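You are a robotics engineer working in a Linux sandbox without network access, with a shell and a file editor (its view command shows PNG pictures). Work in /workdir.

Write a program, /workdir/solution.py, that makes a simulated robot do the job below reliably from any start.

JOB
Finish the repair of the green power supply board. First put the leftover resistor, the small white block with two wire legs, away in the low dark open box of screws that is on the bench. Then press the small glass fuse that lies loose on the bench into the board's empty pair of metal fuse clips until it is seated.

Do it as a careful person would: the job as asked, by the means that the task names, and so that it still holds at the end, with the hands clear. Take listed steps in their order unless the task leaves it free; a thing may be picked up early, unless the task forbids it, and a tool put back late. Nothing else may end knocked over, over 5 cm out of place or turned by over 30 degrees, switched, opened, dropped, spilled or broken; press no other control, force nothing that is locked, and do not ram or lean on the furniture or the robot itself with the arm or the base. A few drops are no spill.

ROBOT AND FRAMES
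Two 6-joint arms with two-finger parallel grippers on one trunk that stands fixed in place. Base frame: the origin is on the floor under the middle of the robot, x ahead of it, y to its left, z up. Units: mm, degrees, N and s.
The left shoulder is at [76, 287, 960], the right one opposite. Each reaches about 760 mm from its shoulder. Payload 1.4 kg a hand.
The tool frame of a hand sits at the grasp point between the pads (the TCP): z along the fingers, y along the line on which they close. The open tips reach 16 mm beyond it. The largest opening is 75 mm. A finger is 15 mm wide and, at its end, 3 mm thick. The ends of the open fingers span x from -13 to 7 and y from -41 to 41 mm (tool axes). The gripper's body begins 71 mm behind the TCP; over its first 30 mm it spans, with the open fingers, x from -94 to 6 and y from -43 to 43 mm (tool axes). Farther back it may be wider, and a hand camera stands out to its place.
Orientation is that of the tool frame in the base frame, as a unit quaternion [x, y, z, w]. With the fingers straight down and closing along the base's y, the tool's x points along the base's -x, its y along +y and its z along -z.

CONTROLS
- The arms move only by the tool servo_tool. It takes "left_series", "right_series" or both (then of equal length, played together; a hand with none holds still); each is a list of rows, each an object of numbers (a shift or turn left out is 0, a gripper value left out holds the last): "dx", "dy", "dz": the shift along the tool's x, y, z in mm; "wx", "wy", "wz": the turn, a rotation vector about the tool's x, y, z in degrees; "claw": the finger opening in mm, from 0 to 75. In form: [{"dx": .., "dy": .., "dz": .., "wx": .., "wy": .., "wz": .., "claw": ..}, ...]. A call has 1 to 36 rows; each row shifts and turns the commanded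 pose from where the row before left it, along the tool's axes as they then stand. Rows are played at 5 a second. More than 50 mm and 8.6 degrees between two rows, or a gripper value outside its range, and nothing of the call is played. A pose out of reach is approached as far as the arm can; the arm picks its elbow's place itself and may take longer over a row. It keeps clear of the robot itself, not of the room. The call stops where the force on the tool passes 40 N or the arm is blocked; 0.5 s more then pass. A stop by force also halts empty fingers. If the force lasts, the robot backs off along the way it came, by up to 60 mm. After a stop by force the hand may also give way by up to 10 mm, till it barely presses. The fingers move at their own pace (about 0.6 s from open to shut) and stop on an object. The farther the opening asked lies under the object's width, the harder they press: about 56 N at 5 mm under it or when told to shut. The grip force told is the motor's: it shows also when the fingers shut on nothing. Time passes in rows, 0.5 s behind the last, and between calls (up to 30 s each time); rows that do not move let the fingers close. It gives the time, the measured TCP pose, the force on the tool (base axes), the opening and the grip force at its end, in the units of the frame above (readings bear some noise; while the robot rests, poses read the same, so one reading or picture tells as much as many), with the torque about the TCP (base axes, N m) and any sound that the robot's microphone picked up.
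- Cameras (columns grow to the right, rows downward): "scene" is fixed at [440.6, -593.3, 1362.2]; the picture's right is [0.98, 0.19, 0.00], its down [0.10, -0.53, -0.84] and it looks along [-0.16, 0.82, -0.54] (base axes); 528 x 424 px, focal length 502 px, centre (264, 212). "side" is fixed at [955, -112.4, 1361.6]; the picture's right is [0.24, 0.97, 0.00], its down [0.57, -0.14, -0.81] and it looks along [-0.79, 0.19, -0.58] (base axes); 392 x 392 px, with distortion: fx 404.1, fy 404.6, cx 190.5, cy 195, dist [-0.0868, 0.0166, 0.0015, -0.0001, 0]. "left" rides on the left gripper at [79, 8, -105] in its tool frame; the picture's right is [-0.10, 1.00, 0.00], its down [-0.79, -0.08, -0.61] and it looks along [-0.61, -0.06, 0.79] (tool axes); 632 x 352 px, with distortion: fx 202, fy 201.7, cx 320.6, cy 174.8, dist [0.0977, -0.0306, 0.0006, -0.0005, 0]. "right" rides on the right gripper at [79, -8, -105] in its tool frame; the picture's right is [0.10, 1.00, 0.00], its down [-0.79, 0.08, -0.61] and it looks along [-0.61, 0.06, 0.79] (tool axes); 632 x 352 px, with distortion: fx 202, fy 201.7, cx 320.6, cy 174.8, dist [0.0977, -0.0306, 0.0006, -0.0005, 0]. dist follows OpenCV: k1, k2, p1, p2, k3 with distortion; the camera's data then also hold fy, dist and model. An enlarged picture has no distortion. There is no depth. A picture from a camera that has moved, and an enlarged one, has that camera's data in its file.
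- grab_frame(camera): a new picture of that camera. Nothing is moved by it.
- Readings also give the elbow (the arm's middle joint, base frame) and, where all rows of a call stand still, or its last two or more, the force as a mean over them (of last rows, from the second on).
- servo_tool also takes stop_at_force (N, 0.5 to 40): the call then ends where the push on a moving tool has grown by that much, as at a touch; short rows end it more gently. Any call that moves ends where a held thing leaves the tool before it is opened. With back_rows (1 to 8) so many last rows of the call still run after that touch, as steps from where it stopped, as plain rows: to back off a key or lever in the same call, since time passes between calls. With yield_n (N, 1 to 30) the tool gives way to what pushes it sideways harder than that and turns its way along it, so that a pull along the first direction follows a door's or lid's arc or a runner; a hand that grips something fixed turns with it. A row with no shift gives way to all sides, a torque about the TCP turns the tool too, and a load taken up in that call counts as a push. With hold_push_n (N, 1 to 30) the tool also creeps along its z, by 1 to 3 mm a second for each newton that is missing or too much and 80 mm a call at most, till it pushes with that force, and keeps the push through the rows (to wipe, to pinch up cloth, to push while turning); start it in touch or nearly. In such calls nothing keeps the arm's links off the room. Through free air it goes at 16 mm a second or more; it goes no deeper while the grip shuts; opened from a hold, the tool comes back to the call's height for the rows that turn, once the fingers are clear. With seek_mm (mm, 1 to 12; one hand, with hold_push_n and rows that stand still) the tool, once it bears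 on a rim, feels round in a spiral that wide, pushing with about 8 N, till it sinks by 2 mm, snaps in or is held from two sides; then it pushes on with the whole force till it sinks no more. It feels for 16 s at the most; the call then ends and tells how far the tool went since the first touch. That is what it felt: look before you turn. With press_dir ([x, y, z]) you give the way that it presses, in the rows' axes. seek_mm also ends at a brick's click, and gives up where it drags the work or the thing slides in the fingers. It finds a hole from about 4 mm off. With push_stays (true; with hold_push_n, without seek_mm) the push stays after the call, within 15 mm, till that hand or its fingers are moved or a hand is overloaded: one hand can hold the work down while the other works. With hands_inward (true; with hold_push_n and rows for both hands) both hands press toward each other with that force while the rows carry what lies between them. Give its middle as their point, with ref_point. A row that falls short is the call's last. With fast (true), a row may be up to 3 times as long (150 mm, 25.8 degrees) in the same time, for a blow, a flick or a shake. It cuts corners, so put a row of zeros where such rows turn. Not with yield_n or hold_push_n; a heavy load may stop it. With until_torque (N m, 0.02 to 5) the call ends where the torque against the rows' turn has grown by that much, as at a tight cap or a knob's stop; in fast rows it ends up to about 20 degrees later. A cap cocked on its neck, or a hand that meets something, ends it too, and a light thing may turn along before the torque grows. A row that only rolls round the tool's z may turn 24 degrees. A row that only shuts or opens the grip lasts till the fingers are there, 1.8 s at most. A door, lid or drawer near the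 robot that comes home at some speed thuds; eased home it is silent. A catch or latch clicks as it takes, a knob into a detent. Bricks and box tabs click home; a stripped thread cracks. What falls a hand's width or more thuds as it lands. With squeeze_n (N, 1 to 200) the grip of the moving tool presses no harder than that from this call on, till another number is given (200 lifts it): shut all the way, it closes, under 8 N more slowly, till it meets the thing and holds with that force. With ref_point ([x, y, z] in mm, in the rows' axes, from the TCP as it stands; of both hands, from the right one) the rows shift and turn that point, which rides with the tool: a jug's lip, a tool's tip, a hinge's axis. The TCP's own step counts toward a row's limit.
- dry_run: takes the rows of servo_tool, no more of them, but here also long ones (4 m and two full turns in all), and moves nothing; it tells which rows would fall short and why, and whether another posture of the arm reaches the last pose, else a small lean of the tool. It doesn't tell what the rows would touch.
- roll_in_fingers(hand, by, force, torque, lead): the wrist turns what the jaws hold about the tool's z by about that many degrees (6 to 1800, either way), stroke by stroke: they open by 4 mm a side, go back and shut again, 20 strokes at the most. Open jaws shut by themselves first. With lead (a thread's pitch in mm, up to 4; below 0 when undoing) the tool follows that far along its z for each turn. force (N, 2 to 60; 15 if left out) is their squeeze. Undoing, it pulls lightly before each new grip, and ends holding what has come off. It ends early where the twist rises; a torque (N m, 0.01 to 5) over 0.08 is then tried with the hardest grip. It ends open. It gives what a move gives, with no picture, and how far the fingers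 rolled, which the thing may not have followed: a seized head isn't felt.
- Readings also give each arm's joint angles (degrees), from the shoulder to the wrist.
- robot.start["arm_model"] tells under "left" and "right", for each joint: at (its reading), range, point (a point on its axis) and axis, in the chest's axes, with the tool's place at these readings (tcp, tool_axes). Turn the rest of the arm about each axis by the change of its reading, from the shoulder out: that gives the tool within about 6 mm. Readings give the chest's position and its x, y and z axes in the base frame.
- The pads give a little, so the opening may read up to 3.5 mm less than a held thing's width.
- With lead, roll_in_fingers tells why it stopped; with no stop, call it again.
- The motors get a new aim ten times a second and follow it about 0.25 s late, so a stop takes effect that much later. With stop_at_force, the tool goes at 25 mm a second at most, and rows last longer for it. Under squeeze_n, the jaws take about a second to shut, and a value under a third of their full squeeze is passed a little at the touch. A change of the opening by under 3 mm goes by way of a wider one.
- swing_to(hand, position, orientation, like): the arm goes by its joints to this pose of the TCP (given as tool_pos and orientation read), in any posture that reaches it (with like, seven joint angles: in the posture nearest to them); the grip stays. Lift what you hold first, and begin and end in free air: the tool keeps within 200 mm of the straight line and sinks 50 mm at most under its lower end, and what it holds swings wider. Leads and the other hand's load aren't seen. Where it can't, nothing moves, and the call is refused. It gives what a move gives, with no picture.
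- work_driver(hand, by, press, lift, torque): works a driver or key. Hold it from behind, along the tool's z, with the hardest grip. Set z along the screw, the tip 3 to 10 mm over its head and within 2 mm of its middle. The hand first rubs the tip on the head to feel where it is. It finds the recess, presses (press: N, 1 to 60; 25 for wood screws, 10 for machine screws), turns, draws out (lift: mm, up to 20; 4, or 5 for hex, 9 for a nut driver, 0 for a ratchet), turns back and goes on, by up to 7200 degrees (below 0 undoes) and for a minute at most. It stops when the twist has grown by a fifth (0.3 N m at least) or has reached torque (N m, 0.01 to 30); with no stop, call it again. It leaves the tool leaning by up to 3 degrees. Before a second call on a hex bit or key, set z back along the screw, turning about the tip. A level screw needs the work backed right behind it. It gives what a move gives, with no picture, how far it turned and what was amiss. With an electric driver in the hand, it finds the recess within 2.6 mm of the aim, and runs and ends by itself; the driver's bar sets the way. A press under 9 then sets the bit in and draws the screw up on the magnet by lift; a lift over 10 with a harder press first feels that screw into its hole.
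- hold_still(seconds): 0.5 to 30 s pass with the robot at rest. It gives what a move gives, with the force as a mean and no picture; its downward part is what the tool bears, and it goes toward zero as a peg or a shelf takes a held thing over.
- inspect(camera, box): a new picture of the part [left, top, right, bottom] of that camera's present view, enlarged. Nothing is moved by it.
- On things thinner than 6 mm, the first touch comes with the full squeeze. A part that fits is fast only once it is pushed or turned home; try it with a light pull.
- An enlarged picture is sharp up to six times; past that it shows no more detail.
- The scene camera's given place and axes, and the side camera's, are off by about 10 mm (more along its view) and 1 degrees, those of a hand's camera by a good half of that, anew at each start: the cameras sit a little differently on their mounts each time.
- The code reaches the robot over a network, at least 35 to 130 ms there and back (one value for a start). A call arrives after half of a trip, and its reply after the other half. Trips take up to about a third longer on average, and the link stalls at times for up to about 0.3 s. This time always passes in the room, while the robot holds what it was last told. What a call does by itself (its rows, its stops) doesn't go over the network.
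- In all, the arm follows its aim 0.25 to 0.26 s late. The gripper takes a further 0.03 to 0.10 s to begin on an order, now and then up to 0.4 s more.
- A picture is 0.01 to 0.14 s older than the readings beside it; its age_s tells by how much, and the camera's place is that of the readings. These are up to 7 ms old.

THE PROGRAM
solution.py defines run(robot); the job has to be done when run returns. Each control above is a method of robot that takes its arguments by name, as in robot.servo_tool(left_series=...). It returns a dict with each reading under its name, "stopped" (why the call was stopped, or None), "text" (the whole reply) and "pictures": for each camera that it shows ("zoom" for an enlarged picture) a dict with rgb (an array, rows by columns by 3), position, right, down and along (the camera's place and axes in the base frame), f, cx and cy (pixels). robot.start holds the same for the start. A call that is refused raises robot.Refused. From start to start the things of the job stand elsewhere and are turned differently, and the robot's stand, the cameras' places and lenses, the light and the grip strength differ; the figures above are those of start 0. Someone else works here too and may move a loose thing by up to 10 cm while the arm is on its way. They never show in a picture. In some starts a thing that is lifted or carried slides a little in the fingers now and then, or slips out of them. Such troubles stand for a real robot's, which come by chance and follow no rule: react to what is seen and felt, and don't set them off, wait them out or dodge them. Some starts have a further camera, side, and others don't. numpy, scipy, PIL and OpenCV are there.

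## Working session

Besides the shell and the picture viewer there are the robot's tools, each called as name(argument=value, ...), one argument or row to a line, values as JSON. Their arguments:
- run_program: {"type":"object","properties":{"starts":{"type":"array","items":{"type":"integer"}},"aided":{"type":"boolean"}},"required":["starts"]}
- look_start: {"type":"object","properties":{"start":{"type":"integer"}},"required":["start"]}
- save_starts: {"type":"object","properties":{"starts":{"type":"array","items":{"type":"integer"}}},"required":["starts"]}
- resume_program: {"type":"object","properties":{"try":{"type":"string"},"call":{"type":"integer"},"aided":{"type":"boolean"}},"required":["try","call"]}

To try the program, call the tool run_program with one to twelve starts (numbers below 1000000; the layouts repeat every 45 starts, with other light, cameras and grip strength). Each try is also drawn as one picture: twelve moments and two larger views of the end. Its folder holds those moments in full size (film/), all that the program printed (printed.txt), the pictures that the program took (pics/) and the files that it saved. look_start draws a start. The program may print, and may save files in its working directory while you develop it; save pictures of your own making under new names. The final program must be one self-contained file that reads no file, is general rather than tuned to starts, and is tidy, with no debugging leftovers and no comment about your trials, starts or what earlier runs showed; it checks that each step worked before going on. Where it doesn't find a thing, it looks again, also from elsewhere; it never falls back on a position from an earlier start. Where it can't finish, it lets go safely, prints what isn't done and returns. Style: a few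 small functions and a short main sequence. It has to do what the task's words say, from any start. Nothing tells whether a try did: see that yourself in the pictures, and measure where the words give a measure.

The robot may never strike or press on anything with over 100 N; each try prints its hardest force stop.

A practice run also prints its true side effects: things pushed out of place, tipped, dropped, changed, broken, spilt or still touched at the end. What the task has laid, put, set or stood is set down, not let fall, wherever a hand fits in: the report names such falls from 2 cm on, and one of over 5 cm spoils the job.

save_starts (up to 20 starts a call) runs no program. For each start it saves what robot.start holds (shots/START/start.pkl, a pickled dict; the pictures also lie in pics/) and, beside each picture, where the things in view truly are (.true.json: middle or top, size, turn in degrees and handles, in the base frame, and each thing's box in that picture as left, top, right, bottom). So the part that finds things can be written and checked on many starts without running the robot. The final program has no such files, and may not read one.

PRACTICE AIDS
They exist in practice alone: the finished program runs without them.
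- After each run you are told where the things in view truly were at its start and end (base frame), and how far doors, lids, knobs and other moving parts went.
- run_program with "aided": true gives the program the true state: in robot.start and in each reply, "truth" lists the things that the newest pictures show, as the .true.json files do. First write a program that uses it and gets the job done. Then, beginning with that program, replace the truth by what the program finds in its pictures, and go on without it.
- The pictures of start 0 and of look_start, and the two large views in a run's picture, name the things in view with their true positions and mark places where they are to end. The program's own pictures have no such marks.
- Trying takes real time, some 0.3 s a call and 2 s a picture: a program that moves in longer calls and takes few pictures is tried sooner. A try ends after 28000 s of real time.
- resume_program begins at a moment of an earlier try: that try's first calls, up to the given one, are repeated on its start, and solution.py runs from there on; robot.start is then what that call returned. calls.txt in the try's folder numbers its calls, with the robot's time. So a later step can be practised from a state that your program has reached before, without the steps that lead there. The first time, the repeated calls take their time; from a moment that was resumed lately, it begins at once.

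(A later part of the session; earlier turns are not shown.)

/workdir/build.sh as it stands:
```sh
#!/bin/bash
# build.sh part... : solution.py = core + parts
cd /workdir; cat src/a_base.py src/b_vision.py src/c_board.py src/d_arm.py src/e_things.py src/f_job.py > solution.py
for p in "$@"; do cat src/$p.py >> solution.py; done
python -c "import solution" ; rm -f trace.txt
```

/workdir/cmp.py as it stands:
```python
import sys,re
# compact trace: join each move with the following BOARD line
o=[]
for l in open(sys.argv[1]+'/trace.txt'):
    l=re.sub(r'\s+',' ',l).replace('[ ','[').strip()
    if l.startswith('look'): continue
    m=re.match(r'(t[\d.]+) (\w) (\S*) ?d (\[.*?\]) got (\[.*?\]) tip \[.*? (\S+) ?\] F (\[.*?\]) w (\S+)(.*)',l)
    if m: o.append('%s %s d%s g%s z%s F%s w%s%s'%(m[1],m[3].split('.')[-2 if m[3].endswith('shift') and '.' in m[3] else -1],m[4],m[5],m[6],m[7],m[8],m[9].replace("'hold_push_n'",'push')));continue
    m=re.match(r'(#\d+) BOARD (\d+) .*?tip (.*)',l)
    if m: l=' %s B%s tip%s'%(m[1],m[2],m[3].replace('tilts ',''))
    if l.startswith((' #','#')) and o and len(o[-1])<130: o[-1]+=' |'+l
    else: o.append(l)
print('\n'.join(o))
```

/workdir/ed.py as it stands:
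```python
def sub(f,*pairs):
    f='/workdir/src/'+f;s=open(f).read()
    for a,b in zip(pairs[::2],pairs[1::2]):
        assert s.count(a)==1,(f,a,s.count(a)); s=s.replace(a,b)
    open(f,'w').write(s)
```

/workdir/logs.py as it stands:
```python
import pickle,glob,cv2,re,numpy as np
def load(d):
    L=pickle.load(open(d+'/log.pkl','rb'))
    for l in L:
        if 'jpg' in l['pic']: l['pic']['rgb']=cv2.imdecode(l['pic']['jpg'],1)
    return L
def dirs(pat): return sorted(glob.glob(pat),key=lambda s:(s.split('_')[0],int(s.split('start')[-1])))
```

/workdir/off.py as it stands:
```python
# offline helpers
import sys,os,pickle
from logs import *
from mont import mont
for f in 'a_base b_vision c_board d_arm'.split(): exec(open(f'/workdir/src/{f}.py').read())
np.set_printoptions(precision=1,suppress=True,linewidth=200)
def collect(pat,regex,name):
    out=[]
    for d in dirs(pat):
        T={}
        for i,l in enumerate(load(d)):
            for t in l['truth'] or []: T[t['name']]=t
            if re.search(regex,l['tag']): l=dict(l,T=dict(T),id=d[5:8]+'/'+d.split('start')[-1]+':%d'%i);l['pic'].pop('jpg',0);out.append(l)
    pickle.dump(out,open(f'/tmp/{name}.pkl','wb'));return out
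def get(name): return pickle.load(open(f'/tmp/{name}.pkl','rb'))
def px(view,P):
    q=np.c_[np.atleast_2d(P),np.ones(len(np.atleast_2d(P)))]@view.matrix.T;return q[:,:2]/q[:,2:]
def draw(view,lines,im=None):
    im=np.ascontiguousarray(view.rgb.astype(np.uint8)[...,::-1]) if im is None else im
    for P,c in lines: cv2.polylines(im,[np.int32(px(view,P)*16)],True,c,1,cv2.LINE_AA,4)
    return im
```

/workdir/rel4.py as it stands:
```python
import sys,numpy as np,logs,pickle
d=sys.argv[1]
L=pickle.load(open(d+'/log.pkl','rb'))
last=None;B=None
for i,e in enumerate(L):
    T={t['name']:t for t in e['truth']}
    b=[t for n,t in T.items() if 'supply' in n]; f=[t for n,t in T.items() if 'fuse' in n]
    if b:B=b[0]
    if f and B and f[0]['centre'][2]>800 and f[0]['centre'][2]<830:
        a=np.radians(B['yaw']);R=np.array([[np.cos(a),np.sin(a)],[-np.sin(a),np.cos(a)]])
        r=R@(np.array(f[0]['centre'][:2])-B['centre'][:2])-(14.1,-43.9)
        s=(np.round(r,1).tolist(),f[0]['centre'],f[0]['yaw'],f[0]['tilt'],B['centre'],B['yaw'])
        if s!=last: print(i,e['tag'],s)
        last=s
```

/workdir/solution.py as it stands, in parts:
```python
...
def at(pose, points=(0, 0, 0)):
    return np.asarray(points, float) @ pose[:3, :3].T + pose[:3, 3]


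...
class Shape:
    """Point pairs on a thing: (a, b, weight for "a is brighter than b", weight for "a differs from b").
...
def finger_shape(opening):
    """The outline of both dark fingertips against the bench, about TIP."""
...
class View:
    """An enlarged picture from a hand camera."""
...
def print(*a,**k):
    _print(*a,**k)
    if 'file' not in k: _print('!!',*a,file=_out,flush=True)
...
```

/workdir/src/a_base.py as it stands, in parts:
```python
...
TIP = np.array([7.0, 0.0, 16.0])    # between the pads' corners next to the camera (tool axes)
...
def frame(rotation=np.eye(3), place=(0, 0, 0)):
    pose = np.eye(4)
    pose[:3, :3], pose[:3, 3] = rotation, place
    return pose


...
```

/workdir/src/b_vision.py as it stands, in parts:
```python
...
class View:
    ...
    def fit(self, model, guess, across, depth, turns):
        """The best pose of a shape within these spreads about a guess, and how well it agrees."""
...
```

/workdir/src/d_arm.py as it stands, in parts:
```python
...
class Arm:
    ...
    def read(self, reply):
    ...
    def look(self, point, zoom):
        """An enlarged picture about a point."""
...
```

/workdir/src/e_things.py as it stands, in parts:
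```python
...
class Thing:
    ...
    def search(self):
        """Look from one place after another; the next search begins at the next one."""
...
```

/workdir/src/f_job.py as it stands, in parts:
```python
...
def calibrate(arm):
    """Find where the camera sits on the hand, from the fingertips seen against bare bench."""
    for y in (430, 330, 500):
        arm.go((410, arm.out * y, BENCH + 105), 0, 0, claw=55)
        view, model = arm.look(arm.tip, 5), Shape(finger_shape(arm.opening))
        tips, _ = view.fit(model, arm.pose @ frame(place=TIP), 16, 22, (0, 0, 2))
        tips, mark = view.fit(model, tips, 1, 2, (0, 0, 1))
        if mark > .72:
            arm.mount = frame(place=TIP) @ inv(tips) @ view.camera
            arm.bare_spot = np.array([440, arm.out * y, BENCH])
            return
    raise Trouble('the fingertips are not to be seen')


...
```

run_program(
  starts=[90,91,102,113,115,124,96,120,97,103,109,122],
  aided=true,
)

```text
start 90: the program ran to its end; ended at 196 s after 263 calls; force stops 0; side effects: none; picture: runs/057_start90/film.png
truly, at the start (base frame, mm): power resistor middle [359.0, 149.0, 784.0], turned 105.0 degrees; box of wood screws middle [457.0, 226.0, 806.0], turned -160.0 degrees; power supply board middle [459.0, -29.0, 813.0], turned 40.0 degrees; fan rotor middle [455.0, -25.0, 797.0], turned to -0.0 degrees (shut 0.0, open 360.0); glass fuse middle [440.0, -180.0, 783.0], turned -90.0 degrees; board wire middle [563.0, -7.0, 792.0]; board wire middle [565.0, -16.0, 792.0]
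truly, at the end (base frame, mm): power resistor middle [458.0, 226.0, 787.0], turned -160.0 degrees; box of wood screws middle [457.0, 226.0, 806.0], turned -160.0 degrees; power supply board middle [459.0, -29.0, 813.0], turned 40.0 degrees; right bench drawer middle [531.0, -375.0, 666.0], slid to 0.0 (shut 0.0, open 300.0)
truly, parts that move: fan rotor turns from 0 (shut) to 360 (open) degrees: -0 at the start, -0 to -0 on the way, 0 at the end; right bench drawer slides from 0 (shut) to 300 (open) mm: 0 at the start, 0 to 0 on the way, 0 at the end; left bench drawer slides from 0 (shut) to 300 (open) mm: 0 at the start, 0 to 0 on the way, 0 at the end; air heat knob turns from 0 (shut) to 270 (open) degrees: 0 at the start, 0 to 0 on the way, 0 at the end; air switch turns from -12 (shut) to 12 (open) degrees: -12 at the start, -12 to -12 on the way, -12 at the end; air flow knob turns from 0 (shut) to 270 (open) degrees: 135 at the start, 135 to 135 on the way, 135 at the end; iron heat knob turns from 0 (shut) to 270 (open) degrees: 0 at the start, 0 to 0 on the way, 0 at the end; alcohol spray bottle trigger turns from 0 (shut) to 20 (open) degrees: -0 at the start, -0 to -0 on the way, -0 at the end
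Done.

start 91: the program ran to its end; ended at 337 s after 493 calls; force stops 0; side effects: none; picture: runs/057_start91/film.png
truly, at the start (base frame, mm): power resistor middle [424.0, 61.0, 784.0], turned 142.0 degrees; box of wood screws middle [579.0, 188.0, 806.0], turned -82.0 degrees; power supply board middle [587.0, -22.0, 813.0], turned 55.0 degrees; fan rotor middle [582.0, -18.0, 797.0], turned to -0.0 degrees (shut 0.0, open 360.0)
truly, at the end (base frame, mm): power resistor middle [583.0, 187.0, 787.0], turned 97.0 degrees; box of wood screws middle [579.0, 188.0, 806.0], turned -82.0 degrees; power supply board middle [588.0, -22.0, 813.0], turned 56.0 degrees
truly, parts that move: fan rotor turns from 0 (shut) to 360 (open) degrees: -0 at the start, -0.3 to -0 on the way, -0.3 at the end; left bench drawer slides from 0 (shut) to 300 (open) mm: 0 at the start, 0 to 0 on the way, 0 at the end; air heat knob turns from 0 (shut) to 270 (open) degrees: 0 at the start, 0 to 0 on the way, 0 at the end; air flow knob turns from 0 (shut) to 270 (open) degrees: 135 at the start, 135 to 135 on the way, 135 at the end; iron heat knob turns from 0 (shut) to 270 (open) degrees: 0 at the start, 0 to 0 on the way, 0 at the end; air switch turns from -12 (shut) to 12 (open) degrees: -12 at the start, -12 to -12 on the way, -12 at the end; iron switch turns from -12 (shut) to 12 (open) degrees: -12 at the start, -12 to -12 on the way, -12 at the end; right bench drawer slides from 0 (shut) to 300 (open) mm: 0 at the start, 0 to 0 on the way, 0 at the end
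The clips did not snap; taking the fuse out again.
Done.

start 102: the program ran to its end; ended at 163 s after 220 calls; force stops 0; side effects: none; picture: runs/057_start102/film.png
truly, at the start (base frame, mm): power resistor middle [365.0, 96.0, 784.0], turned 71.0 degrees; box of wood screws middle [532.0, 143.0, 806.0], turned 13.0 degrees; power supply board middle [532.0, -33.0, 813.0], turned 95.0 degrees; glass fuse middle [440.0, -180.0, 783.0], turned -90.0 degrees; fan rotor middle [526.0, -34.0, 797.0], turned to -0.0 degrees (shut 0.0, open 360.0); board wire middle [572.0, 66.0, 792.0]; board wire middle [581.0, 62.0, 792.0]
truly, at the end (base frame, mm): power resistor middle [535.0, 141.0, 787.0], turned -166.0 degrees; box of wood screws middle [532.0, 143.0, 806.0], turned 13.0 degrees; power supply board middle [532.0, -33.0, 813.0], turned 95.0 degrees; right bench drawer middle [531.0, -375.0, 666.0], slid to 0.0 (shut 0.0, open 300.0)
truly, parts that move: fan rotor turns from 0 (shut) to 360 (open) degrees: -0 at the start, -0 to -0 on the way, -0 at the end; right bench drawer slides from 0 (shut) to 300 (open) mm: 0 at the start, 0 to 0 on the way, 0 at the end; left bench drawer slides from 0 (shut) to 300 (open) mm: 0 at the start, 0 to 0 on the way, 0 at the end; air heat knob turns from 0 (shut) to 270 (open) degrees: 0 at the start, 0 to 0 on the way, 0 at the end; air flow knob turns from 0 (shut) to 270 (open) degrees: 135 at the start, 135 to 135 on the way, 135 at the end; iron heat knob turns from 0 (shut) to 270 (open) degrees: 0 at the start, 0 to 0 on the way, 0 at the end; air switch turns from -12 (shut) to 12 (open) degrees: -12 at the start, -12 to -12 on the way, -12 at the end; iron switch turns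 from -12 (shut) to 12 (open) degrees: -12 at the start, -12 to -12 on the way, -12 at the end
Done.

start 113: the program ran to its end; ended at 172 s after 225 calls; force stops 0; side effects: none; picture: runs/057_start113/film.png
truly, at the start (base frame, mm): power resistor middle [361.0, 164.0, 784.0], turned -49.0 degrees; box of wood screws middle [510.0, 147.0, 806.0], turned -7.0 degrees; power supply board middle [516.0, 0.0, 813.0], turned 80.0 degrees; fan rotor middle [510.0, 1.0, 797.0], turned to 0.0 degrees (shut 0.0, open 360.0); board wire middle [580.0, 85.0, 792.0]; board wire middle [588.0, 79.0, 792.0]
truly, at the end (base frame, mm): power resistor middle [506.0, 147.0, 787.0], turned -6.0 degrees; box of wood screws middle [510.0, 147.0, 806.0], turned -7.0 degrees; power supply board middle [516.0, 0.0, 813.0], turned 80.0 degrees; right bench drawer middle [531.0, -375.0, 666.0], slid to 0.0 (shut 0.0, open 300.0); left bench drawer middle [531.0, 335.0, 666.0], slid to 0.0 (shut 0.0, open 300.0)
truly, parts that move: fan rotor turns from 0 (shut) to 360 (open) degrees: 0 at the start, 0 to 0 on the way, 0 at the end; right bench drawer slides from 0 (shut) to 300 (open) mm: 0 at the start, 0 to 0 on the way, 0 at the end; left bench drawer slides from 0 (shut) to 300 (open) mm: 0 at the start, 0 to 0 on the way, 0 at the end; air heat knob turns from 0 (shut) to 270 (open) degrees: 0 at the start, 0 to 0 on the way, 0 at the end; air flow knob turns from 0 (shut) to 270 (open) degrees: 135 at the start, 135 to 135 on the way, 135 at the end; air switch turns from -12 (shut) to 12 (open) degrees: -12 at the start, -12 to -12 on the way, -12 at the end; iron switch turns from -12 (shut) to 12 (open) degrees: -12 at the start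, -12 to -12 on the way, -12 at the end; iron heat knob turns from 0 (shut) to 270 (open) degrees: 0 at the start, 0 to 0 on the way, 0 at the end
Done.

start 115: the program ran to its end; ended at 171 s after 237 calls; force stops 0; side effects: none; picture: runs/057_start115/film.png
truly, at the start (base frame, mm): power resistor middle [389.0, -21.0, 784.0], turned -53.0 degrees; box of wood screws middle [492.0, 240.0, 806.0], turned 57.0 degrees; power supply board middle [556.0, -58.0, 813.0], turned 92.0 degrees; glass fuse middle [440.0, -230.0, 783.0], turned -90.0 degrees; fan rotor middle [550.0, -58.0, 797.0], turned to 0.0 degrees (shut 0.0, open 360.0); board wire middle [603.0, 38.0, 792.0]; board wire middle [611.0, 34.0, 792.0]
truly, at the end (base frame, mm): power resistor middle [491.0, 239.0, 787.0], turned 58.0 degrees; box of wood screws middle [492.0, 240.0, 806.0], turned 57.0 degrees; power supply board middle [556.0, -58.0, 813.0], turned 92.0 degrees; right bench drawer middle [531.0, -425.0, 666.0], slid to 0.0 (shut 0.0, open 300.0)
truly, parts that move: fan rotor turns from 0 (shut) to 360 (open) degrees: 0 at the start, 0 to 0 on the way, 0 at the end; right bench drawer slides from 0 (shut) to 300 (open) mm: 0 at the start, 0 to 0 on the way, 0 at the end; left bench drawer slides from 0 (shut) to 300 (open) mm: 0 at the start, 0 to 0 on the way, 0 at the end; air heat knob turns from 0 (shut) to 270 (open) degrees: 0 at the start, 0 to 0 on the way, 0 at the end; air flow knob turns from 0 (shut) to 270 (open) degrees: 135 at the start, 135 to 135 on the way, 135 at the end; air switch turns from -12 (shut) to 12 (open) degrees: -12 at the start, -12 to -12 on the way, -12 at the end; iron heat knob turns from 0 (shut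) to 270 (open) degrees: 0 at the start, 0 to 0 on the way, 0 at the end; iron switch turns from -12 (shut) to 12 (open) degrees: -12 at the start, -12 to -12 on the way, -12 at the end
Done.

start 124: the program ran to its end; ended at 179 s after 255 calls; force stops 0; side effects: none; picture: runs/057_start124/film.png
truly, at the start (base frame, mm): power resistor middle [455.0, 166.0, 784.0], turned -60.0 degrees; box of wood screws middle [507.0, 322.0, 806.0], turned -166.0 degrees; power supply board middle [518.0, 6.0, 813.0], turned 107.0 degrees; glass fuse middle [490.0, -130.0, 783.0], turned -90.0 degrees; right bench drawer middle [581.0, -325.0, 666.0], slid to 0.0 (shut 0.0, open 300.0); fan rotor middle [512.0, 5.0, 797.0], turned to -0.0 degrees (shut 0.0, open 360.0); board wire middle [536.0, 112.0, 792.0]; board wire middle [546.0, 110.0, 792.0]; mobile phone middle [790.0, -425.0, 784.0], turned -165.0 degrees; iron cord middle [802.0, -161.0, 788.0]
truly, at the end (base frame, mm): power resistor middle [511.0, 323.0, 787.0], turned 14.0 degrees; box of wood screws middle [507.0, 322.0, 806.0], turned -166.0 degrees; power supply board middle [518.0, 6.0, 813.0], turned 107.0 degrees
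truly, parts that move: right bench drawer slides from 0 (shut) to 300 (open) mm: 0 at the start, 0 to 0 on the way, 0 at the end; fan rotor turns from 0 (shut) to 360 (open) degrees: -0 at the start, -0 to -0 on the way, -0 at the end; left bench drawer slides from 0 (shut) to 300 (open) mm: 0 at the start, 0 to 0 on the way, 0 at the end; air heat knob turns from 0 (shut) to 270 (open) degrees: 0 at the start, 0 to 0 on the way, 0 at the end; air flow knob turns from 0 (shut) to 270 (open) degrees: 135 at the start, 135 to 135 on the way, 135 at the end; air switch turns from -12 (shut) to 12 (open) degrees: -12 at the start, -12 to -12 on the way, -12 at the end; iron heat knob turns from 0 (shut) to 270 (open) degrees: 0 at the start, 0 to 0 on the way, 0 at the end
Done.

start 96: the program ran to its end; ended at 232 s after 297 calls; force stops 0; side effects: none; picture: runs/057_start96/film.png
truly, at the start (base frame, mm): power resistor middle [314.0, 213.0, 784.0], turned -25.0 degrees; box of wood screws middle [474.0, 270.0, 806.0], turned 81.0 degrees; power supply board middle [478.0, 40.0, 813.0], turned 163.0 degrees; glass fuse middle [390.0, -180.0, 783.0], turned -90.0 degrees; right bench drawer middle [481.0, -375.0, 666.0], slid to 0.0 (shut 0.0, open 300.0); board wire middle [401.0, 114.0, 792.0]; board wire middle [408.0, 121.0, 792.0]; charging plug middle [669.0, -398.0, 784.0], turned -165.0 degrees; iron cord middle [702.0, -211.0, 788.0]; fan rotor middle [477.0, 34.0, 797.0], turned to -0.0 degrees (shut 0.0, open 360.0); air gun hose middle [677.0, -106.0, 811.0]; mobile phone middle [690.0, -475.0, 784.0], turned -165.0 degrees; left bench drawer middle [481.0, 335.0, 666.0], slid to 0.0 (shut 0.0, open 300.0)
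truly, at the end (base frame, mm): power resistor middle [477.0, 272.0, 787.0], turned 81.0 degrees; box of wood screws middle [474.0, 270.0, 806.0], turned 81.0 degrees; power supply board middle [478.0, 40.0, 813.0], turned 164.0 degrees; board wire middle [408.0, 121.0, 792.0]; board wire middle [401.0, 114.0, 792.0]; right bench drawer middle [481.0, -375.0, 666.0], slid to 0.0 (shut 0.0, open 300.0); left bench drawer middle [481.0, 335.0, 666.0], slid to 0.0 (shut 0.0, open 300.0); glass fuse middle [477.0, 86.0, 819.0], turned 164.0 degrees
truly, parts that move: right bench drawer slides from 0 (shut) to 300 (open) mm: 0 at the start, 0 to 0 on the way, 0 at the end; fan rotor turns from 0 (shut) to 360 (open) degrees: -0 at the start, -0.1 to -0 on the way, -0.1 at the end; left bench drawer slides from 0 (shut) to 300 (open) mm: 0 at the start, 0 to 0 on the way, 0 at the end; range dial turns from 0 (shut) to 324 (open) degrees: 252 at the start, 252 to 252 on the way, 252 at the end; air heat knob turns from 0 (shut) to 270 (open) degrees: 0 at the start, 0 to 0 on the way, 0 at the end; air switch turns from -12 (shut) to 12 (open) degrees: -12 at the start, -12 to -12 on the way, -12 at the end; air flow knob turns from 0 (shut) to 270 (open) degrees: 135 at the start, 135 to 135 on the way, 135 at the end; iron heat knob turns from 0 (shut) to 270 (open) degrees: 0 at the start, 0 to 0 on the way, 0 at the end
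Done.

start 120: the program ran to its end; ended at 174 s after 239 calls; force stops 0; side effects: none; picture: runs/057_start120/film.png
truly, at the start (base frame, mm): power resistor middle [361.0, 224.0, 784.0], turned -134.0 degrees; box of wood screws middle [512.0, 219.0, 806.0], turned 167.0 degrees; power supply board middle [403.0, -57.0, 813.0], turned 83.0 degrees; fan rotor middle [397.0, -56.0, 797.0], turned to -0.0 degrees (shut 0.0, open 360.0); board wire middle [464.0, 31.0, 792.0]; glass fuse middle [440.0, -180.0, 783.0], turned -90.0 degrees; board wire middle [472.0, 25.0, 792.0]
truly, at the end (base frame, mm): power resistor middle [515.0, 219.0, 787.0], turned 168.0 degrees; box of wood screws middle [512.0, 219.0, 806.0], turned 167.0 degrees; power supply board middle [403.0, -57.0, 813.0], turned 83.0 degrees; fan rotor middle [397.0, -56.0, 797.0], turned to 0.0 degrees (shut 0.0, open 360.0); glass fuse middle [448.0, -49.0, 819.0], turned -98.0 degrees; right bench drawer middle [531.0, -375.0, 666.0], slid to 0.0 (shut 0.0, open 300.0); left bench drawer middle [531.0, 335.0, 666.0], slid to 0.0 (shut 0.0, open 300.0)
truly, parts that move: fan rotor turns from 0 (shut) to 360 (open) degrees: -0 at the start, -0 to -0 on the way, 0 at the end; right bench drawer slides from 0 (shut) to 300 (open) mm: 0 at the start, 0 to 0 on the way, 0 at the end; left bench drawer slides from 0 (shut) to 300 (open) mm: 0 at the start, 0 to 0 on the way, 0 at the end; air heat knob turns from 0 (shut) to 270 (open) degrees: 0 at the start, 0 to 0 on the way, 0 at the end; air flow knob turns from 0 (shut) to 270 (open) degrees: 135 at the start, 135 to 135 on the way, 135 at the end; air switch turns from -12 (shut) to 12 (open) degrees: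 -12 at the start, -12 to -12 on the way, -12 at the end
Done.

start 97: the program ran to its end; ended at 176 s after 226 calls; force stops 0; side effects: none; picture: runs/057_start97/film.png
truly, at the start (base frame, mm): power resistor middle [325.0, 159.0, 784.0], turned -170.0 degrees; box of wood screws middle [365.0, 267.0, 806.0], turned 169.0 degrees; power supply board middle [475.0, -9.0, 813.0], turned 112.0 degrees; glass fuse middle [390.0, -180.0, 783.0], turned -90.0 degrees; board wire middle [485.0, 97.0, 792.0]; board wire middle [494.0, 96.0, 792.0]; fan rotor middle [469.0, -11.0, 797.0], turned to -0.0 degrees (shut 0.0, open 360.0); left bench drawer middle [481.0, 335.0, 666.0], slid to 0.0 (shut 0.0, open 300.0)
truly, at the end (base frame, mm): power resistor middle [371.0, 266.0, 787.0], turned 170.0 degrees; box of wood screws middle [365.0, 267.0, 806.0], turned 169.0 degrees; power supply board middle [475.0, -9.0, 813.0], turned 112.0 degrees; right bench drawer middle [481.0, -375.0, 666.0], slid to 0.0 (shut 0.0, open 300.0); left bench drawer middle [481.0, 335.0, 666.0], slid to 0.0 (shut 0.0, open 300.0); board wire middle [485.0, 97.0, 792.0]; board wire middle [494.0, 96.0, 792.0]
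truly, parts that move: fan rotor turns from 0 (shut) to 360 (open) degrees: -0 at the start, -0 to -0 on the way, 0 at the end; left bench drawer slides from 0 (shut) to 300 (open) mm: 0 at the start, 0 to 0 on the way, 0 at the end; right bench drawer slides from 0 (shut) to 300 (open) mm: 0 at the start, 0 to 0 on the way, 0 at the end; range dial turns from 0 (shut) to 324 (open) degrees: 252 at the start, 252 to 252 on the way, 252 at the end; air heat knob turns from 0 (shut) to 270 (open) degrees: 0 at the start, 0 to 0 on the way, 0 at the end; air flow knob turns from 0 (shut) to 270 (open) degrees: 135 at the start, 135 to 135 on the way, 135 at the end; iron heat knob turns from 0 (shut) to 270 (open) degrees: 0 at the start, 0 to 0 on the way, 0 at the end; alcohol spray bottle trigger turns from 0 (shut) to 20 (open) degrees: -0 at the start, -0 to -0 on the way, -0 at the end
Done.

start 103: the program ran to its end; ended at 169 s after 244 calls; force stops 0; side effects: none; picture: runs/057_start103/film.png
truly, at the start (base frame, mm): power resistor middle [458.0, 185.0, 784.0], turned 104.0 degrees; box of wood screws middle [565.0, 244.0, 806.0], turned -91.0 degrees; power supply board middle [457.0, -66.0, 813.0], turned -91.0 degrees; board wire middle [399.0, -156.0, 790.0]; board wire middle [407.0, -160.0, 792.0]; fan rotor middle [463.0, -66.0, 797.0], turned to 0.0 degrees (shut 0.0, open 360.0)
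truly, at the end (base frame, mm): power resistor middle [568.0, 242.0, 787.0], turned 91.0 degrees; box of wood screws middle [565.0, 244.0, 806.0], turned -91.0 degrees; power supply board middle [457.0, -66.0, 813.0], turned -91.0 degrees; board wire middle [407.0, -160.0, 792.0]; board wire middle [399.0, -156.0, 790.0]; glass fuse middle [413.0, -80.0, 819.0], turned -90.0 degrees
truly, parts that move: fan rotor turns from 0 (shut) to 360 (open) degrees: 0 at the start, 0 to 0 on the way, -0 at the end; left bench drawer slides from 0 (shut) to 300 (open) mm: 0 at the start, 0 to 0 on the way, 0 at the end; air heat knob turns from 0 (shut) to 270 (open) degrees: 0 at the start, 0 to 0 on the way, 0 at the end; air flow knob turns from 0 (shut) to 270 (open) degrees: 135 at the start, 135 to 135 on the way, 135 at the end; air switch turns from -12 (shut) to 12 (open) degrees: -12 at the start, -12 to -12 on the way, -12 at the end; iron switch turns from -12 (shut) to 12 (open) degrees: -12 at the start, -12 to -12 on the way, -12 at the end; right bench drawer slides from 0 (shut) to 300 (open) mm: 0 at the start, 0 to 0 on the way, 0 at the end
Done.

start 109: the program ran to its end; ended at 112 s after 136 calls; force stops 0; side effects: none; picture: runs/057_start109/film.png
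truly, at the start (base frame, mm): power resistor middle [389.0, 166.0, 784.0], turned -150.0 degrees; box of wood screws middle [543.0, 229.0, 806.0], turned 124.0 degrees; power supply board middle [527.0, -53.0, 813.0], turned -8.0 degrees; fan rotor middle [528.0, -47.0, 797.0], turned to -0.0 degrees (shut 0.0, open 360.0); board wire middle [608.0, -123.0, 792.0]; board wire middle [614.0, -115.0, 792.0]
truly, at the end (base frame, mm): power resistor middle [551.0, 220.0, 787.0], turned 124.0 degrees; box of wood screws middle [543.0, 229.0, 806.0], turned 124.0 degrees; power supply board middle [527.0, -53.0, 813.0], turned -8.0 degrees; right bench drawer middle [531.0, -375.0, 666.0], slid to 0.0 (shut 0.0, open 300.0)
truly, parts that move: fan rotor turns from 0 (shut) to 360 (open) degrees: -0 at the start, -0 to -0 on the way, -0 at the end; right bench drawer slides from 0 (shut) to 300 (open) mm: 0 at the start, 0 to 0 on the way, 0 at the end; left bench drawer slides from 0 (shut) to 300 (open) mm: 0 at the start, 0 to 0 on the way, 0 at the end; air heat knob turns from 0 (shut) to 270 (open) degrees: 0 at the start, 0 to 0 on the way, 0 at the end; air switch turns from -12 (shut) to 12 (open) degrees: -12 at the start, -12 to -12 on the way, -12 at the end; air flow knob turns from 0 (shut) to 270 (open) degrees: 135 at the start, 135 to 135 on the way, 135 at the end; iron switch turns from -12 (shut) to 12 (open) degrees: -12 at the start, -12 to -12 on the way, -12 at the end
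Trying again, as the fingertips are not to be seen.
Trying again, as the fingertips are not to be seen.
Trying again, as the fingertips are not to be seen.
Trying again, as the fingertips are not to be seen.
Giving up, as the fingertips are not to be seen.
Not done: seat the fuse

start 122: the program ran to its end; ended at 182 s after 232 calls; force stops 0; side effects: none; picture: runs/057_start122/film.png
truly, at the start (base frame, mm): power resistor middle [301.0, 199.0, 784.0], turned 49.0 degrees; box of wood screws middle [527.0, 153.0, 806.0], turned 29.0 degrees; power supply board middle [467.0, -22.0, 813.0], turned -108.0 degrees; board wire middle [384.0, -89.0, 792.0]; board wire middle [391.0, -96.0, 792.0]; fan rotor middle [473.0, -23.0, 797.0], turned to -0.0 degrees (shut 0.0, open 360.0); left bench drawer middle [481.0, 285.0, 666.0], slid to 0.0 (shut 0.0, open 300.0); air gun hose middle [677.0, -156.0, 811.0]
truly, at the end (base frame, mm): power resistor middle [524.0, 150.0, 787.0], turned 30.0 degrees; box of wood screws middle [527.0, 153.0, 806.0], turned 29.0 degrees; power supply board middle [467.0, -22.0, 813.0], turned -108.0 degrees; board wire middle [391.0, -96.0, 792.0]; board wire middle [384.0, -89.0, 792.0]; right bench drawer middle [481.0, -425.0, 666.0], slid to 0.0 (shut 0.0, open 300.0); left bench drawer middle [481.0, 285.0, 666.0], slid to 0.0 (shut 0.0, open 300.0)
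truly, parts that move: fan rotor turns from 0 (shut) to 360 (open) degrees: -0 at the start, -0 to -0 on the way, -0 at the end; left bench drawer slides from 0 (shut) to 300 (open) mm: 0 at the start, 0 to 0 on the way, 0 at the end; right bench drawer slides from 0 (shut) to 300 (open) mm: 0 at the start, 0 to 0 on the way, 0 at the end; range dial turns from 0 (shut) to 324 (open) degrees: 252 at the start, 252 to 252 on the way, 252 at the end; air heat knob turns from 0 (shut) to 270 (open) degrees: 0 at the start, 0 to 0 on the way, 0 at the end; air flow knob turns from 0 (shut) to 270 (open) degrees: 135 at the start, 135 to 135 on the way, 135 at the end; air switch turns from -12 (shut) to 12 (open) degrees: -12 at the start, -12 to -12 on the way, -12 at the end; iron switch turns from -12 (shut) to 12 (open) degrees: -12 at the start, -12 to -12 on the way, -12 at the end
Done.
```

```bash
cd /workdir; grep FINGER runs/057_start109/trace.txt | cut -c1-150 | head -14; echo; for d in runs/05[0567]_*; do grep FINGER $d/trace.txt | awk '{print $3}' | awk 'NR%2==0' | head -6| tr '\n' ' '; echo -n "| "; done; echo; cat sh.py; python rel5.py 'runs/057_*'
```

```text
   #0 FINGER 0.87 [407.9 433.5 893. ] yaw -179.4 moved [1.2 3.4 3.9] tool [ 5.9  3.4 12.1]
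   #0 FINGER 0.87 [407.8 433.5 893.1] yaw -179.3 moved [-0.1 -0.1  0.1] tool [ 6.   3.3 12. ]
   #45 FINGER 0.67 [ 400.8 -416.6  898.1] yaw -179.9 moved [-5.8 11.1 10. ] tool [12.7 11.1  6. ]
   #45 FINGER 0.68 [ 401.  -416.6  897.7] yaw -180.0 moved [ 0.3  0.  -0.4] tool [12.4 11.1  6.5]
   #46 FINGER 0.66 [ 408.7 -320.   889.9] yaw -179.7 moved [-5.7 11.  10.2] tool [12.7 11.1  5.9]
   #46 FINGER 0.67 [ 408.9 -320.   889.5] yaw -179.7 moved [ 0.2  0.  -0.5] tool [12.5 11.1  6.4]
   #47 FINGER 0.67 [ 404.2 -485.6  900.6] yaw 179.8 moved [-5.8 11.3  9.5] tool [12.7 11.2  6.3]
   #47 FINGER 0.67 [ 404.4 -485.6  900.5] yaw 179.7 moved [ 0.2 -0.1 -0.1] tool [12.5 11.1  6.3]
   #48 FINGER 0.66 [ 404.1 -420.7  890.1] yaw -179.6 moved [-5.4 10.9 10. ] tool [12.5 11.   6.2]
   #48 FINGER 0.67 [ 404.1 -420.6  889.9] yaw -179.6 moved [ 0.   0.1 -0.2] tool [12.5 11.1  6.4]
   #49 FINGER 0.67 [ 405.1 -320.4  895.7] yaw 179.8 moved [-5.5 11.1  9.7] tool [12.5 11.1  6.4]
   #49 FINGER 0.67 [ 405.1 -320.4  895.8] yaw 179.8 moved [-0.  0.  0.] tool [12.5 11.1  6.3]
   #50 FINGER 0.67 [ 402.8 -490.6  900.2] yaw 179.5 moved [-5.9 11.2  9.9] tool [12.8 11.   5.8]
   #50 FINGER 0.68 [ 403.2 -490.5  899.7] yaw 179.3 moved [ 0.4  0.1 -0.5] tool [12.5 11.1  6.4]

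0.89 0.88 | 0.86 0.88 | 0.89 0.88 | 0.88 0.87 | 0.89 0.78 | 0.88 0.86 | 0.88 0.85 | 0.62 0.69 0.88 0.87 | 0.86 0.87 | 0.86 0.87 | 0.89 0.88 | 0.89 0.89 | 0.89 0.88 | 0.80 0.85 | 0.88 0.88 | 0.88 0.83 | 0.88 0.87 | 0.88 0.85 | 0.88 0.87 | 0.88 0.85 | 0.90 0.89 | 0.88 0.86 | 0.89 0.88 | 0.87 0.87 | 0.88 0.86 | 0.90 0.89 | 0.85 0.86 | 0.88 0.80 | 0.86 0.84 | 0.88 0.87 | 0.74 0.86 | 0.89 0.81 | 0.87 0.88 | 0.80 0.87 | 0.86 0.89 | 0.87 0.79 | 0.89 0.88 | 0.84 0.90 | 0.87 0.68 0.67 0.67 0.67 0.67 | 0.85 0.88 | 0.74 0.87 | 0.88 0.88 | 0.85 0.86 | 0.86 0.89 | 0.86 0.88 | 0.90 0.89 | 0.87 0.86 | 0.87 0.87 | 
# sh.py run:idx run:idx ... [cols] [scale]: pictures with fitted axes
exec(open('off.py').read())
A=sys.argv[1:];sc=float(A.pop());cols=int(A.pop());ims=[];C={}
for a in A:
    r,I=a.split(':');d='runs/%s_start%s'%tuple(r.split('/'));L=C.setdefault(d,None) or load(d);C[d]=L
    for i in map(int,I.split(',')):
        l=L[i];v=View(l['pic'],l['camera']);ln=[]
        for f in l['fits'][-1:]:
            h={'BOX':(51.5,28),'RESISTOR':(27,4.5),'BOARD':(9.5,3)}.get(f[0],(10,2.6))
            ln.append((at(f[3],[(a*h[0],b*h[1],0) for a,b in((1,1),(1,-1),(-1,-1),(-1,1))]),(0,0,255)))
        im=draw(v,ln);cv2.putText(im,'%s:%d %s'%(r,i,' '.join('%.2f'%f[4] for f in l['fits'][-1:])),(5,25),0,.8,(0,255,255),2);ims.append(cv2.resize(im,None,fx=sc,fy=sc,interpolation=cv2.INTER_AREA))
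while len(ims)%cols: ims.append(ims[0]*0)
cv2.imwrite('v/a.png',np.vstack([np.hstack(ims[k:k+cols]) for k in range(0,len(ims),cols)]))
057_start90 head +1 lean 24 meas -0.6 true-meas 0.1 dz -0.0 tip -3.3 z 3.9 after -0.3 tilt 1.0 snap
057_start91 head +1 lean 40 meas -0.8 true-meas 0.6 dz -0.0 tip -2.4 z 4.8 after -0.9 tilt 10.0 ----
057_start91 head +1 lean 41 meas 0.1 true-meas 0.1 dz 0.2 tip -0.8 z 5.3 after -0.8 tilt 10.0 snap
057_start96 head -1 lean 30 meas -0.2 true-meas 1.0 dz -0.4 tip -3.0 z 5.4 after 0.5 tilt 4.0 snap
057_start97 head +1 lean 26 meas 0.2 true-meas -0.7 dz 0.8 tip -2.5 z 3.3 after -0.3 tilt 7.0 snap
057_start102 head +1 lean 31 meas -1.3 true-meas 0.1 dz 0.1 tip -2.4 z 3.4 after -0.9 tilt 11.0 snap
057_start103 head -1 lean 24 meas -0.3 true-meas -0.6 dz 0.4 tip -3.3 z 3.8 after 0.1 tilt 2.0 snap
057_start113 head +1 lean 32 meas 0.4 true-meas 1.2 dz -0.3 tip -0.6 z 4.9 after 0.8 tilt 7.0 snap
057_start115 head +1 lean 31 meas -0.1 true-meas 1.7 dz -0.4 tip -3.2 z 5.3 after 1.4 tilt 2.0 snap
057_start120 head +1 lean 24 meas -0.4 true-meas 0.7 dz -0.0 tip -2.9 z 3.7 after 0.3 tilt 0.0 snap
057_start122 head -1 lean 24 meas 0.2 true-meas 0.7 dz 0.7 tip -3.3 z 4.4 after 0.8 tilt 1.0 snap
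057_start124 head +1 lean 30 meas -0.4 true-meas -0.0 dz 0.5 tip -3.0 z 5.1 after -0.3 tilt 14.0 snap
1 9 meas -0.32 0.51 err 0.44 0.68 after -0.13 0.75
-1 3 meas -0.1 0.22 err 0.35 0.71 after 0.47 0.3
-0.7556267793314224 [-1.32204944  0.57417977]
```

```bash
cd /workdir; cat > cf.py <<'E'
import sys,cv2,numpy as np
from logs import load
from solution import *
ims=[]
for a in sys.argv[1:]:
    r,i=a.split(':');L=load('runs/%s_start%s'%tuple(r.split('/')));l=L[int(i)]
    v=View(l['pic'],l['camera']);p=l['fits'][-1][3];m=Shape(finger_shape(l['w']))
    im=cv2.cvtColor(l['pic']['rgb'],cv2.COLOR_RGB2BGR).copy()
    q=np.c_[at(p,m.points),np.ones(len(m.points))]@v.matrix.T;q=q[:,:2]/q[:,2:]
    for k,(x,y) in enumerate(q): cv2.circle(im,(int(x),int(y)),1,(0,0,255) if k<len(q)/2 else (0,255,0),-1)
    print(a,im.shape,l['fits'][-1][4],l['w']);ims.append(im)
cv2.imwrite('v/a.png',np.vstack(ims))
E
python cf.py 057/109:45 057/115:0; grep -m3 FINGER runs/057_start115/trace.txt
```

```text
057/109:45 (351, 632, 3) 0.6761977777371159 54.9
057/115:0 (351, 632, 3) 0.743964196405064 55.1
   #0 FINGER 0.74 [403.5 438.3 893.2] yaw 179.8 moved [-2.7  9.   5.5] tool [ 9.7  9.  10.5]
   #0 FINGER 0.74 [403.4 438.3 893.3] yaw 179.7 moved [-0.1  0.   0.1] tool [ 9.9  9.1 10.4]
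   #45 FINGER 0.87 [ 413.2 -426.6  890.5] yaw -179.6 moved [5.2 3.  2. ] tool [ 1.8  2.9 14.1]
```

View /workdir/v/a.png

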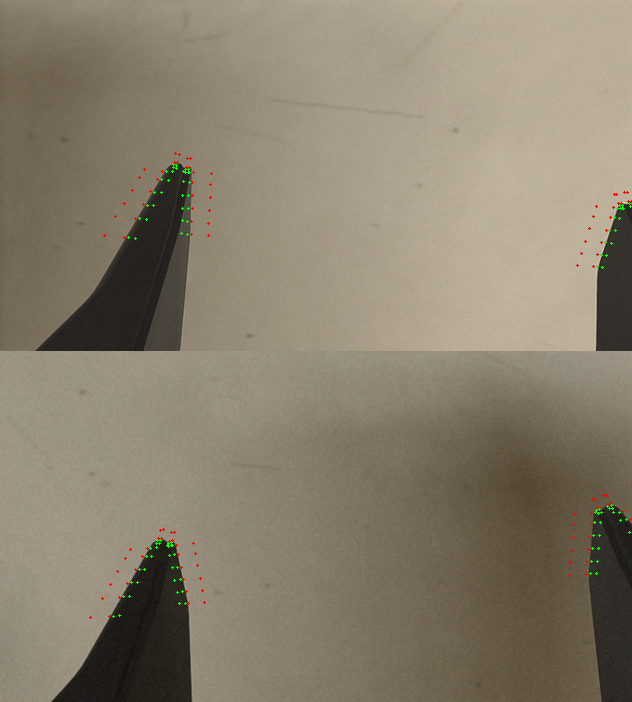

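```bash
cd /workdir; python - <<'E'
import ed
ed.sub('f_job.py',
"""        view, model = arm.look(arm.tip, 5), Shape(finger_shape(arm.opening))
        tips, _ = view.fit(model, arm.pose @ frame(place=TIP), 16, 22, (0, 0, 2))
""","""        model, tips = Shape(finger_shape(arm.opening)), arm.pose @ frame(place=TIP)
        for zoom, across, depth in ((4, 18, 24), (5, 6, 12)):
            view = arm.look(at(tips), zoom)
            tips, _ = view.fit(model, tips, across, depth, (0, 0, 2))
""")
E
./build.sh hooks; python rel4.py runs/057_start91; python cmp.py runs/057_start91 | grep -B2 -A2 "stroke" | cut -c1-220
```

```text
97 lay_in_clips.lower.track_r ([0.5, 0.4], [631.0, -35.0, 829.0], -124.0, 10, [587.0, -22.0, 813.0], 55.0)
98 lay_in_clips.lower.track_r ([1.1, -0.4], [632.0, -35.0, 829.0], -124.0, 10, [587.0, -22.0, 813.0], 55.0)
99 lay_in_clips.lower.track_r ([0.5, 0.4], [631.0, -35.0, 825.0], -124.0, 10, [587.0, -22.0, 813.0], 55.0)
100 lay_in_clips.lower.track_r ([-0.3, -0.2], [631.0, -36.0, 822.0], -124.0, 10, [587.0, -22.0, 813.0], 55.0)
101 press_home.lower.track_r ([-0.9, 0.6], [630.0, -36.0, 819.0], -124.0, 0, [587.0, -22.0, 813.0], 55.0)
119 press_home.lower.track_r ([-0.9, 0.6], [630.0, -36.0, 819.0], -125.0, 0, [587.0, -22.0, 813.0], 55.0)
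129 take_from_clips.approach.track_r ([0.5, 0.4], [631.0, -35.0, 819.0], -125.0, 0, [587.0, -22.0, 813.0], 55.0)
194 lay_in_clips.lower.track_r ([-0.8, 1.0], [631.0, -35.0, 829.0], -123.0, 10, [588.0, -22.0, 813.0], 56.0)
195 lay_in_clips.lower.track_r ([1.1, -0.1], [633.0, -34.0, 829.0], -123.0, 10, [588.0, -22.0, 813.0], 56.0)
196 lay_in_clips.lower.track_r ([-0.8, 1.0], [631.0, -35.0, 823.0], -123.0, 10, [588.0, -22.0, 813.0], 56.0)
197 lay_in_clips.lower.track_r ([0.6, 0.7], [632.0, -34.0, 822.0], -123.0, 10, [588.0, -22.0, 813.0], 56.0)
198 press_home.lower.track_r ([-0.8, 1.0], [631.0, -35.0, 819.0], -124.0, 0, [588.0, -22.0, 813.0], 56.0)
t180.3 lower d[-0.3 -0.1 -3. ] g[-0.1 -0.4 -2.6] z826.5 F[4.4 0.7 0.7] w0.7 | #117 B14 tip[-1.2 -0.3 14.5] [-6. -40. 0.]
t181.3 lower d[-0.2 -0.1 -3. ] g[-0.9 -0.8 -5.9] z820.8 F[6.1 2.1 -0.2] w0.7 | #118 B12 tip[-2.1 0.4 8.6] [-5.8 -39.9 0.1]
t183.5 stroke d[-2.6 -1.3 -7.6] g[-0.9 -0.6 -1.3] z819.9 F[-12.9 -5.7 -0.3] w0.7
t184.2 lift d[2. 0.9 14. ] g[2.5 1.3 15.5] z835.4 F[-4.8 -2.8 0.7] w0.7
t185.0 lift d[0. 0. 14.5] g[-1.6 -0.7 8.5] z843.8 F[-11.9 -4.9 -1.4] w0.7
--
t194.2 lower d[0.6 -0.4 -3. ] g[1.3 0.2 -1.9] z824.8 F[-2.8 0.2 1.5] w0.7 | #127 B12 tip[-0.5 0.4 13.4] [-6.2 -40.5 0. ]
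t195.2 lower d[-0.1 -0.6 -3. ] g[0.8 -0.4 -4.2] z821. F[-2.6 -1.4 1.6] w0.7 | #128 B13 tip[0. -0.1 9.5] [-6.3 -40.7 0. ]
t197.2 stroke d[-4.8 -2.7 -10.9] g[0.7 -0.3 -2.9] z818.5 F[-8.9 -3.2 1. ] w0.7
t198.0 lift d[2.6 1.2 14. ] g[-2.9 -1. 3.4] z821.8 F[-13.2 -6.2 -0.3] w0.7
t198.9 lift d[0. 0. 26.8] g[-0.4 0. 19.2] z840.9 F[-3.4 -0.6 -1.5] w0.7
--
t326.5 lower d[-1.2 -0.6 -3. ] g[-1.5 -2. -7. ] z827.4 F[5. 0.9 1. ] w0.0 | #205 B15 tip[-1.6 0.1 15.4] [-6.1 -40.2 -0.1]
t327.5 lower d[0.1 -0. -3. ] g[0.3 0.2 -2.6] z824.8 F[4.5 0.8 0.5] w0.0 | #206 B13 tip[-1.4 -0.1 13. ] [-6.1 -40.2 -0.1]
t329.5 stroke d[-3.1 -1.4 -12. ] g[-0.3 -0.6 -6. ] z819. F[-9.1 -3. -0.8] w0.0 heard: snap
t330.3 lift d[2. 0.9 14. ] g[0.6 -0.1 8.5] z827.5 F[-9.5 -4.4 -0.2] w0.0
t331.0 lift d[0. 0. 21.6] g[-0.9 0.1 16.7] z844.1 F[6.2 1.8 0.1] w0.0
```

```bash
cd /workdir; cat > stk.py <<'E'
import sys,re,numpy as np
from logs import dirs
for pat in sys.argv[1:]:
  for d in dirs(pat):
    T=open(d+'/trace.txt').read().split('\n');tip=None
    for t in T:
        m=re.search(r'BOARD (\d+) .*tip \[(.*?)\] tilts \[(.*?)\]',t)
        if m: tip,ti=(np.array(x.split(),float) for x in m.groups()[1:])
        m=re.search(r'^t(\S+) r (\S+) d \[(.*?)\] got \[(.*?)\] tip .* F \[(.*?)\] w (\S+)(.*)',t)
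        if m and ('stroke' in m[2] or 'snap' in m[7]):
            if -ti[1]>29 or 'snap' not in m[7] or 'stroke' not in m[2]: print(d[5:],m[1],m[2][-12:],'tip',tip,'tilts',ti[:2],'got',np.array(m[4].split(),float),'F',np.array(m[5].split(),float),'w',m[6],m[7].strip())
E
python stk.py 'runs/05[0567]_*' | sed 's/  */ /g' | cut -c1-170
```

```text
050_start0 221.2 _home.stroke tip [-2. -0.3 10.3] tilts [ -1.2 -23. ] got [-0.4 -0.2 -3.1] F [-6.4 -3.7 0.7] w 0.7 
050_start0 236.6 _home.stroke tip [-2.5 0.1 12.9] tilts [ -1.3 -23.3] got [ 0.2 -0.6 -7.8] F [-7. -3.9 2.1] w 0.7 
050_start1 207.0 _home.stroke tip [-2.1 -0.1 10. ] tilts [ -4.4 -40.1] got [ 0.1 -0.4 -2.9] F [-8.9 -3. 0.7] w 0.0 heard: snap
050_start12 188.0 _home.stroke tip [-2.1 -1.4 11.6] tilts [-10.3 -30.5] got [-3.5 -0.8 -4.4] F [-9. -3.9 -0.9] w 0.8 heard: snap
055_start0 161.7 _home.stroke tip [-2.6 -0.7 11. ] tilts [ -1.2 -22.5] got [ 0.7 0.9 -3.6] F [-5.4 -4.8 1. ] w 0.0 
055_start0 176.4 _home.stroke tip [-1.2 0.4 11.2] tilts [ -1.2 -23.1] got [ 0.3 -1.2 -5.5] F [-5.4 -3.1 2.3] w 0.0 
055_start0 291.8 _home.stroke tip [-3.2 0.3 10.6] tilts [ -1. -22.3] got [-0.3 -0.5 -5. ] F [-8.1 -5.4 1.2] w 0.0 
055_start0 305.5 _home.stroke tip [-1.4 0.3 12.8] tilts [ -1.1 -23.1] got [-0.9 -1.4 -7.5] F [-6.7 -3.6 2.2] w 0.0 
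055_start0 480.7 _home.stroke tip [-2. -0. 12.7] tilts [ -1.3 -22.4] got [ 0.5 0.3 -5.7] F [-6.2 -3.3 1.1] w 0.0 
055_start0 496.6 _home.stroke tip [-1.6 0. 10.2] tilts [ -1.3 -22.9] got [ 0.1 -0. -3.2] F [-6.4 -2.5 2.9] w 0.0 
055_start30 187.1 _home.stroke tip [-2.2 -0.9 12.5] tilts [ -1.7 -24.2] got [-1.6 -0.2 -6.1] F [-5.8 -3.2 2.2] w 0.0 
055_start30 203.9 _home.stroke tip [-2.4 0.8 12.3] tilts [ -1.7 -24.3] got [-0.5 0.2 -6. ] F [-6.2 -2.3 4. ] w 0.0 
055_start33 150.0 .lower.shift tip [-2.6 -1.6 13.1] tilts [ 1.6 -22.1] got [-0.9 -0.5 -5.6] F [13.1 4.4 1. ] w 1.2 heard: snap
056_start46 194.6 _home.stroke tip [-2. -0.1 9.3] tilts [ -5.8 -40.1] got [ 0.1 0.3 -2.4] F [-11.5 -4.3 -0.9] w 0.0 
056_start46 210.0 _home.stroke tip [-1.5 0.2 12.7] tilts [ -5.9 -40.5] got [ 0.4 1.3 -6.3] F [-12.2 -4.4 1.6] w 0.0 
056_start46 338.6 .lower.shift tip [-0.3 -1.2 13.6] tilts [ -5.9 -40.5] got [-1.5 -0.2 -5.8] F [9.3 3.8 0.7] w 0.0 heard: snap
056_start57 177.9 _home.stroke tip [-2. 0.5 8.4] tilts [ -9.9 -31.6] got [-0.5 -0.7 0.4] F [-8.7 -4.5 -0.7] w 0.9 heard: snap
056_start68 173.5 _home.stroke tip [-1.8 0.7 12.9] tilts [ -5.2 -33. ] got [-1.2 -0.9 -5.5] F [-7.9 -4. -1.6] w 0.6 heard: snap
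056_start70 164.7 _home.stroke tip [-1.9 0.2 11.7] tilts [-10.6 -31.3] got [ 0.5 -0.8 2.9] F [-9.3 -3.1 -1.5] w 0.0 heard: snap
056_start79 207.3 .lower.shift tip [-2.3 -3.4 19.6] tilts [-13.9 -30. ] got [ -2.7 -1.4 -12.2] F [4.4 3. 1.6] w 0.0 heard: snap
057_start91 183.5 _home.stroke tip [-2.1 0.4 8.6] tilts [ -5.8 -39.9] got [-0.9 -0.6 -1.3] F [-12.9 -5.7 -0.3] w 0.7 
057_start91 197.2 _home.stroke tip [ 0. -0.1 9.5] tilts [ -6.3 -40.7] got [ 0.7 -0.3 -2.9] F [-8.9 -3.2 1. ] w 0.7 
057_start91 329.5 _home.stroke tip [-1.4 -0.1 13. ] tilts [ -6.1 -40.2] got [-0.3 -0.6 -6. ] F [-9.1 -3. -0.8] w 0.0 heard: snap
057_start96 223.5 _home.stroke tip [ 1.2 -1.2 7.9] tilts [ 4.7 -29.8] got [-1.9 -1.9 -1. ] F [-7. -8.7 -0.6] w 0.0 heard: snap
057_start97 168.2 .lower.shift tip [-2.4 -2.8 17.9] tilts [ -6.8 -26. ] got [ -1.6 -2.6 -10.4] F [-3.1 -1.7 -0.4] w 0.0 heard: snap
057_start102 155.4 .lower.shift tip [-0.5 -5. 21. ] tilts [-10.5 -31.4] got [ -3.2 -0.5 -12.6] F [12.6 5. 1.7] w 0.0 heard: snap
057_start113 164.8 .lower.shift tip [-0.8 -0.9 13.6] tilts [ -5.6 -32.2] got [-1. -1.5 -5.2] F [12.6 6.6 0. ] w 0.0 heard: snap
057_start115 164.5 _home.stroke tip [-1.4 0.2 11.6] tilts [-11.1 -31.1] got [-1.9 -2.2 -3.2] F [-15.3 -5. -1.8] w 1.1 heard: snap
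057_start124 171.7 _home.stroke tip [-1.7 1. 10.6] tilts [-14. -29.5] got [-1. 0.4 -2.5] F [-9.4 -5.3 -1. ] w 0.6 heard: snap
```

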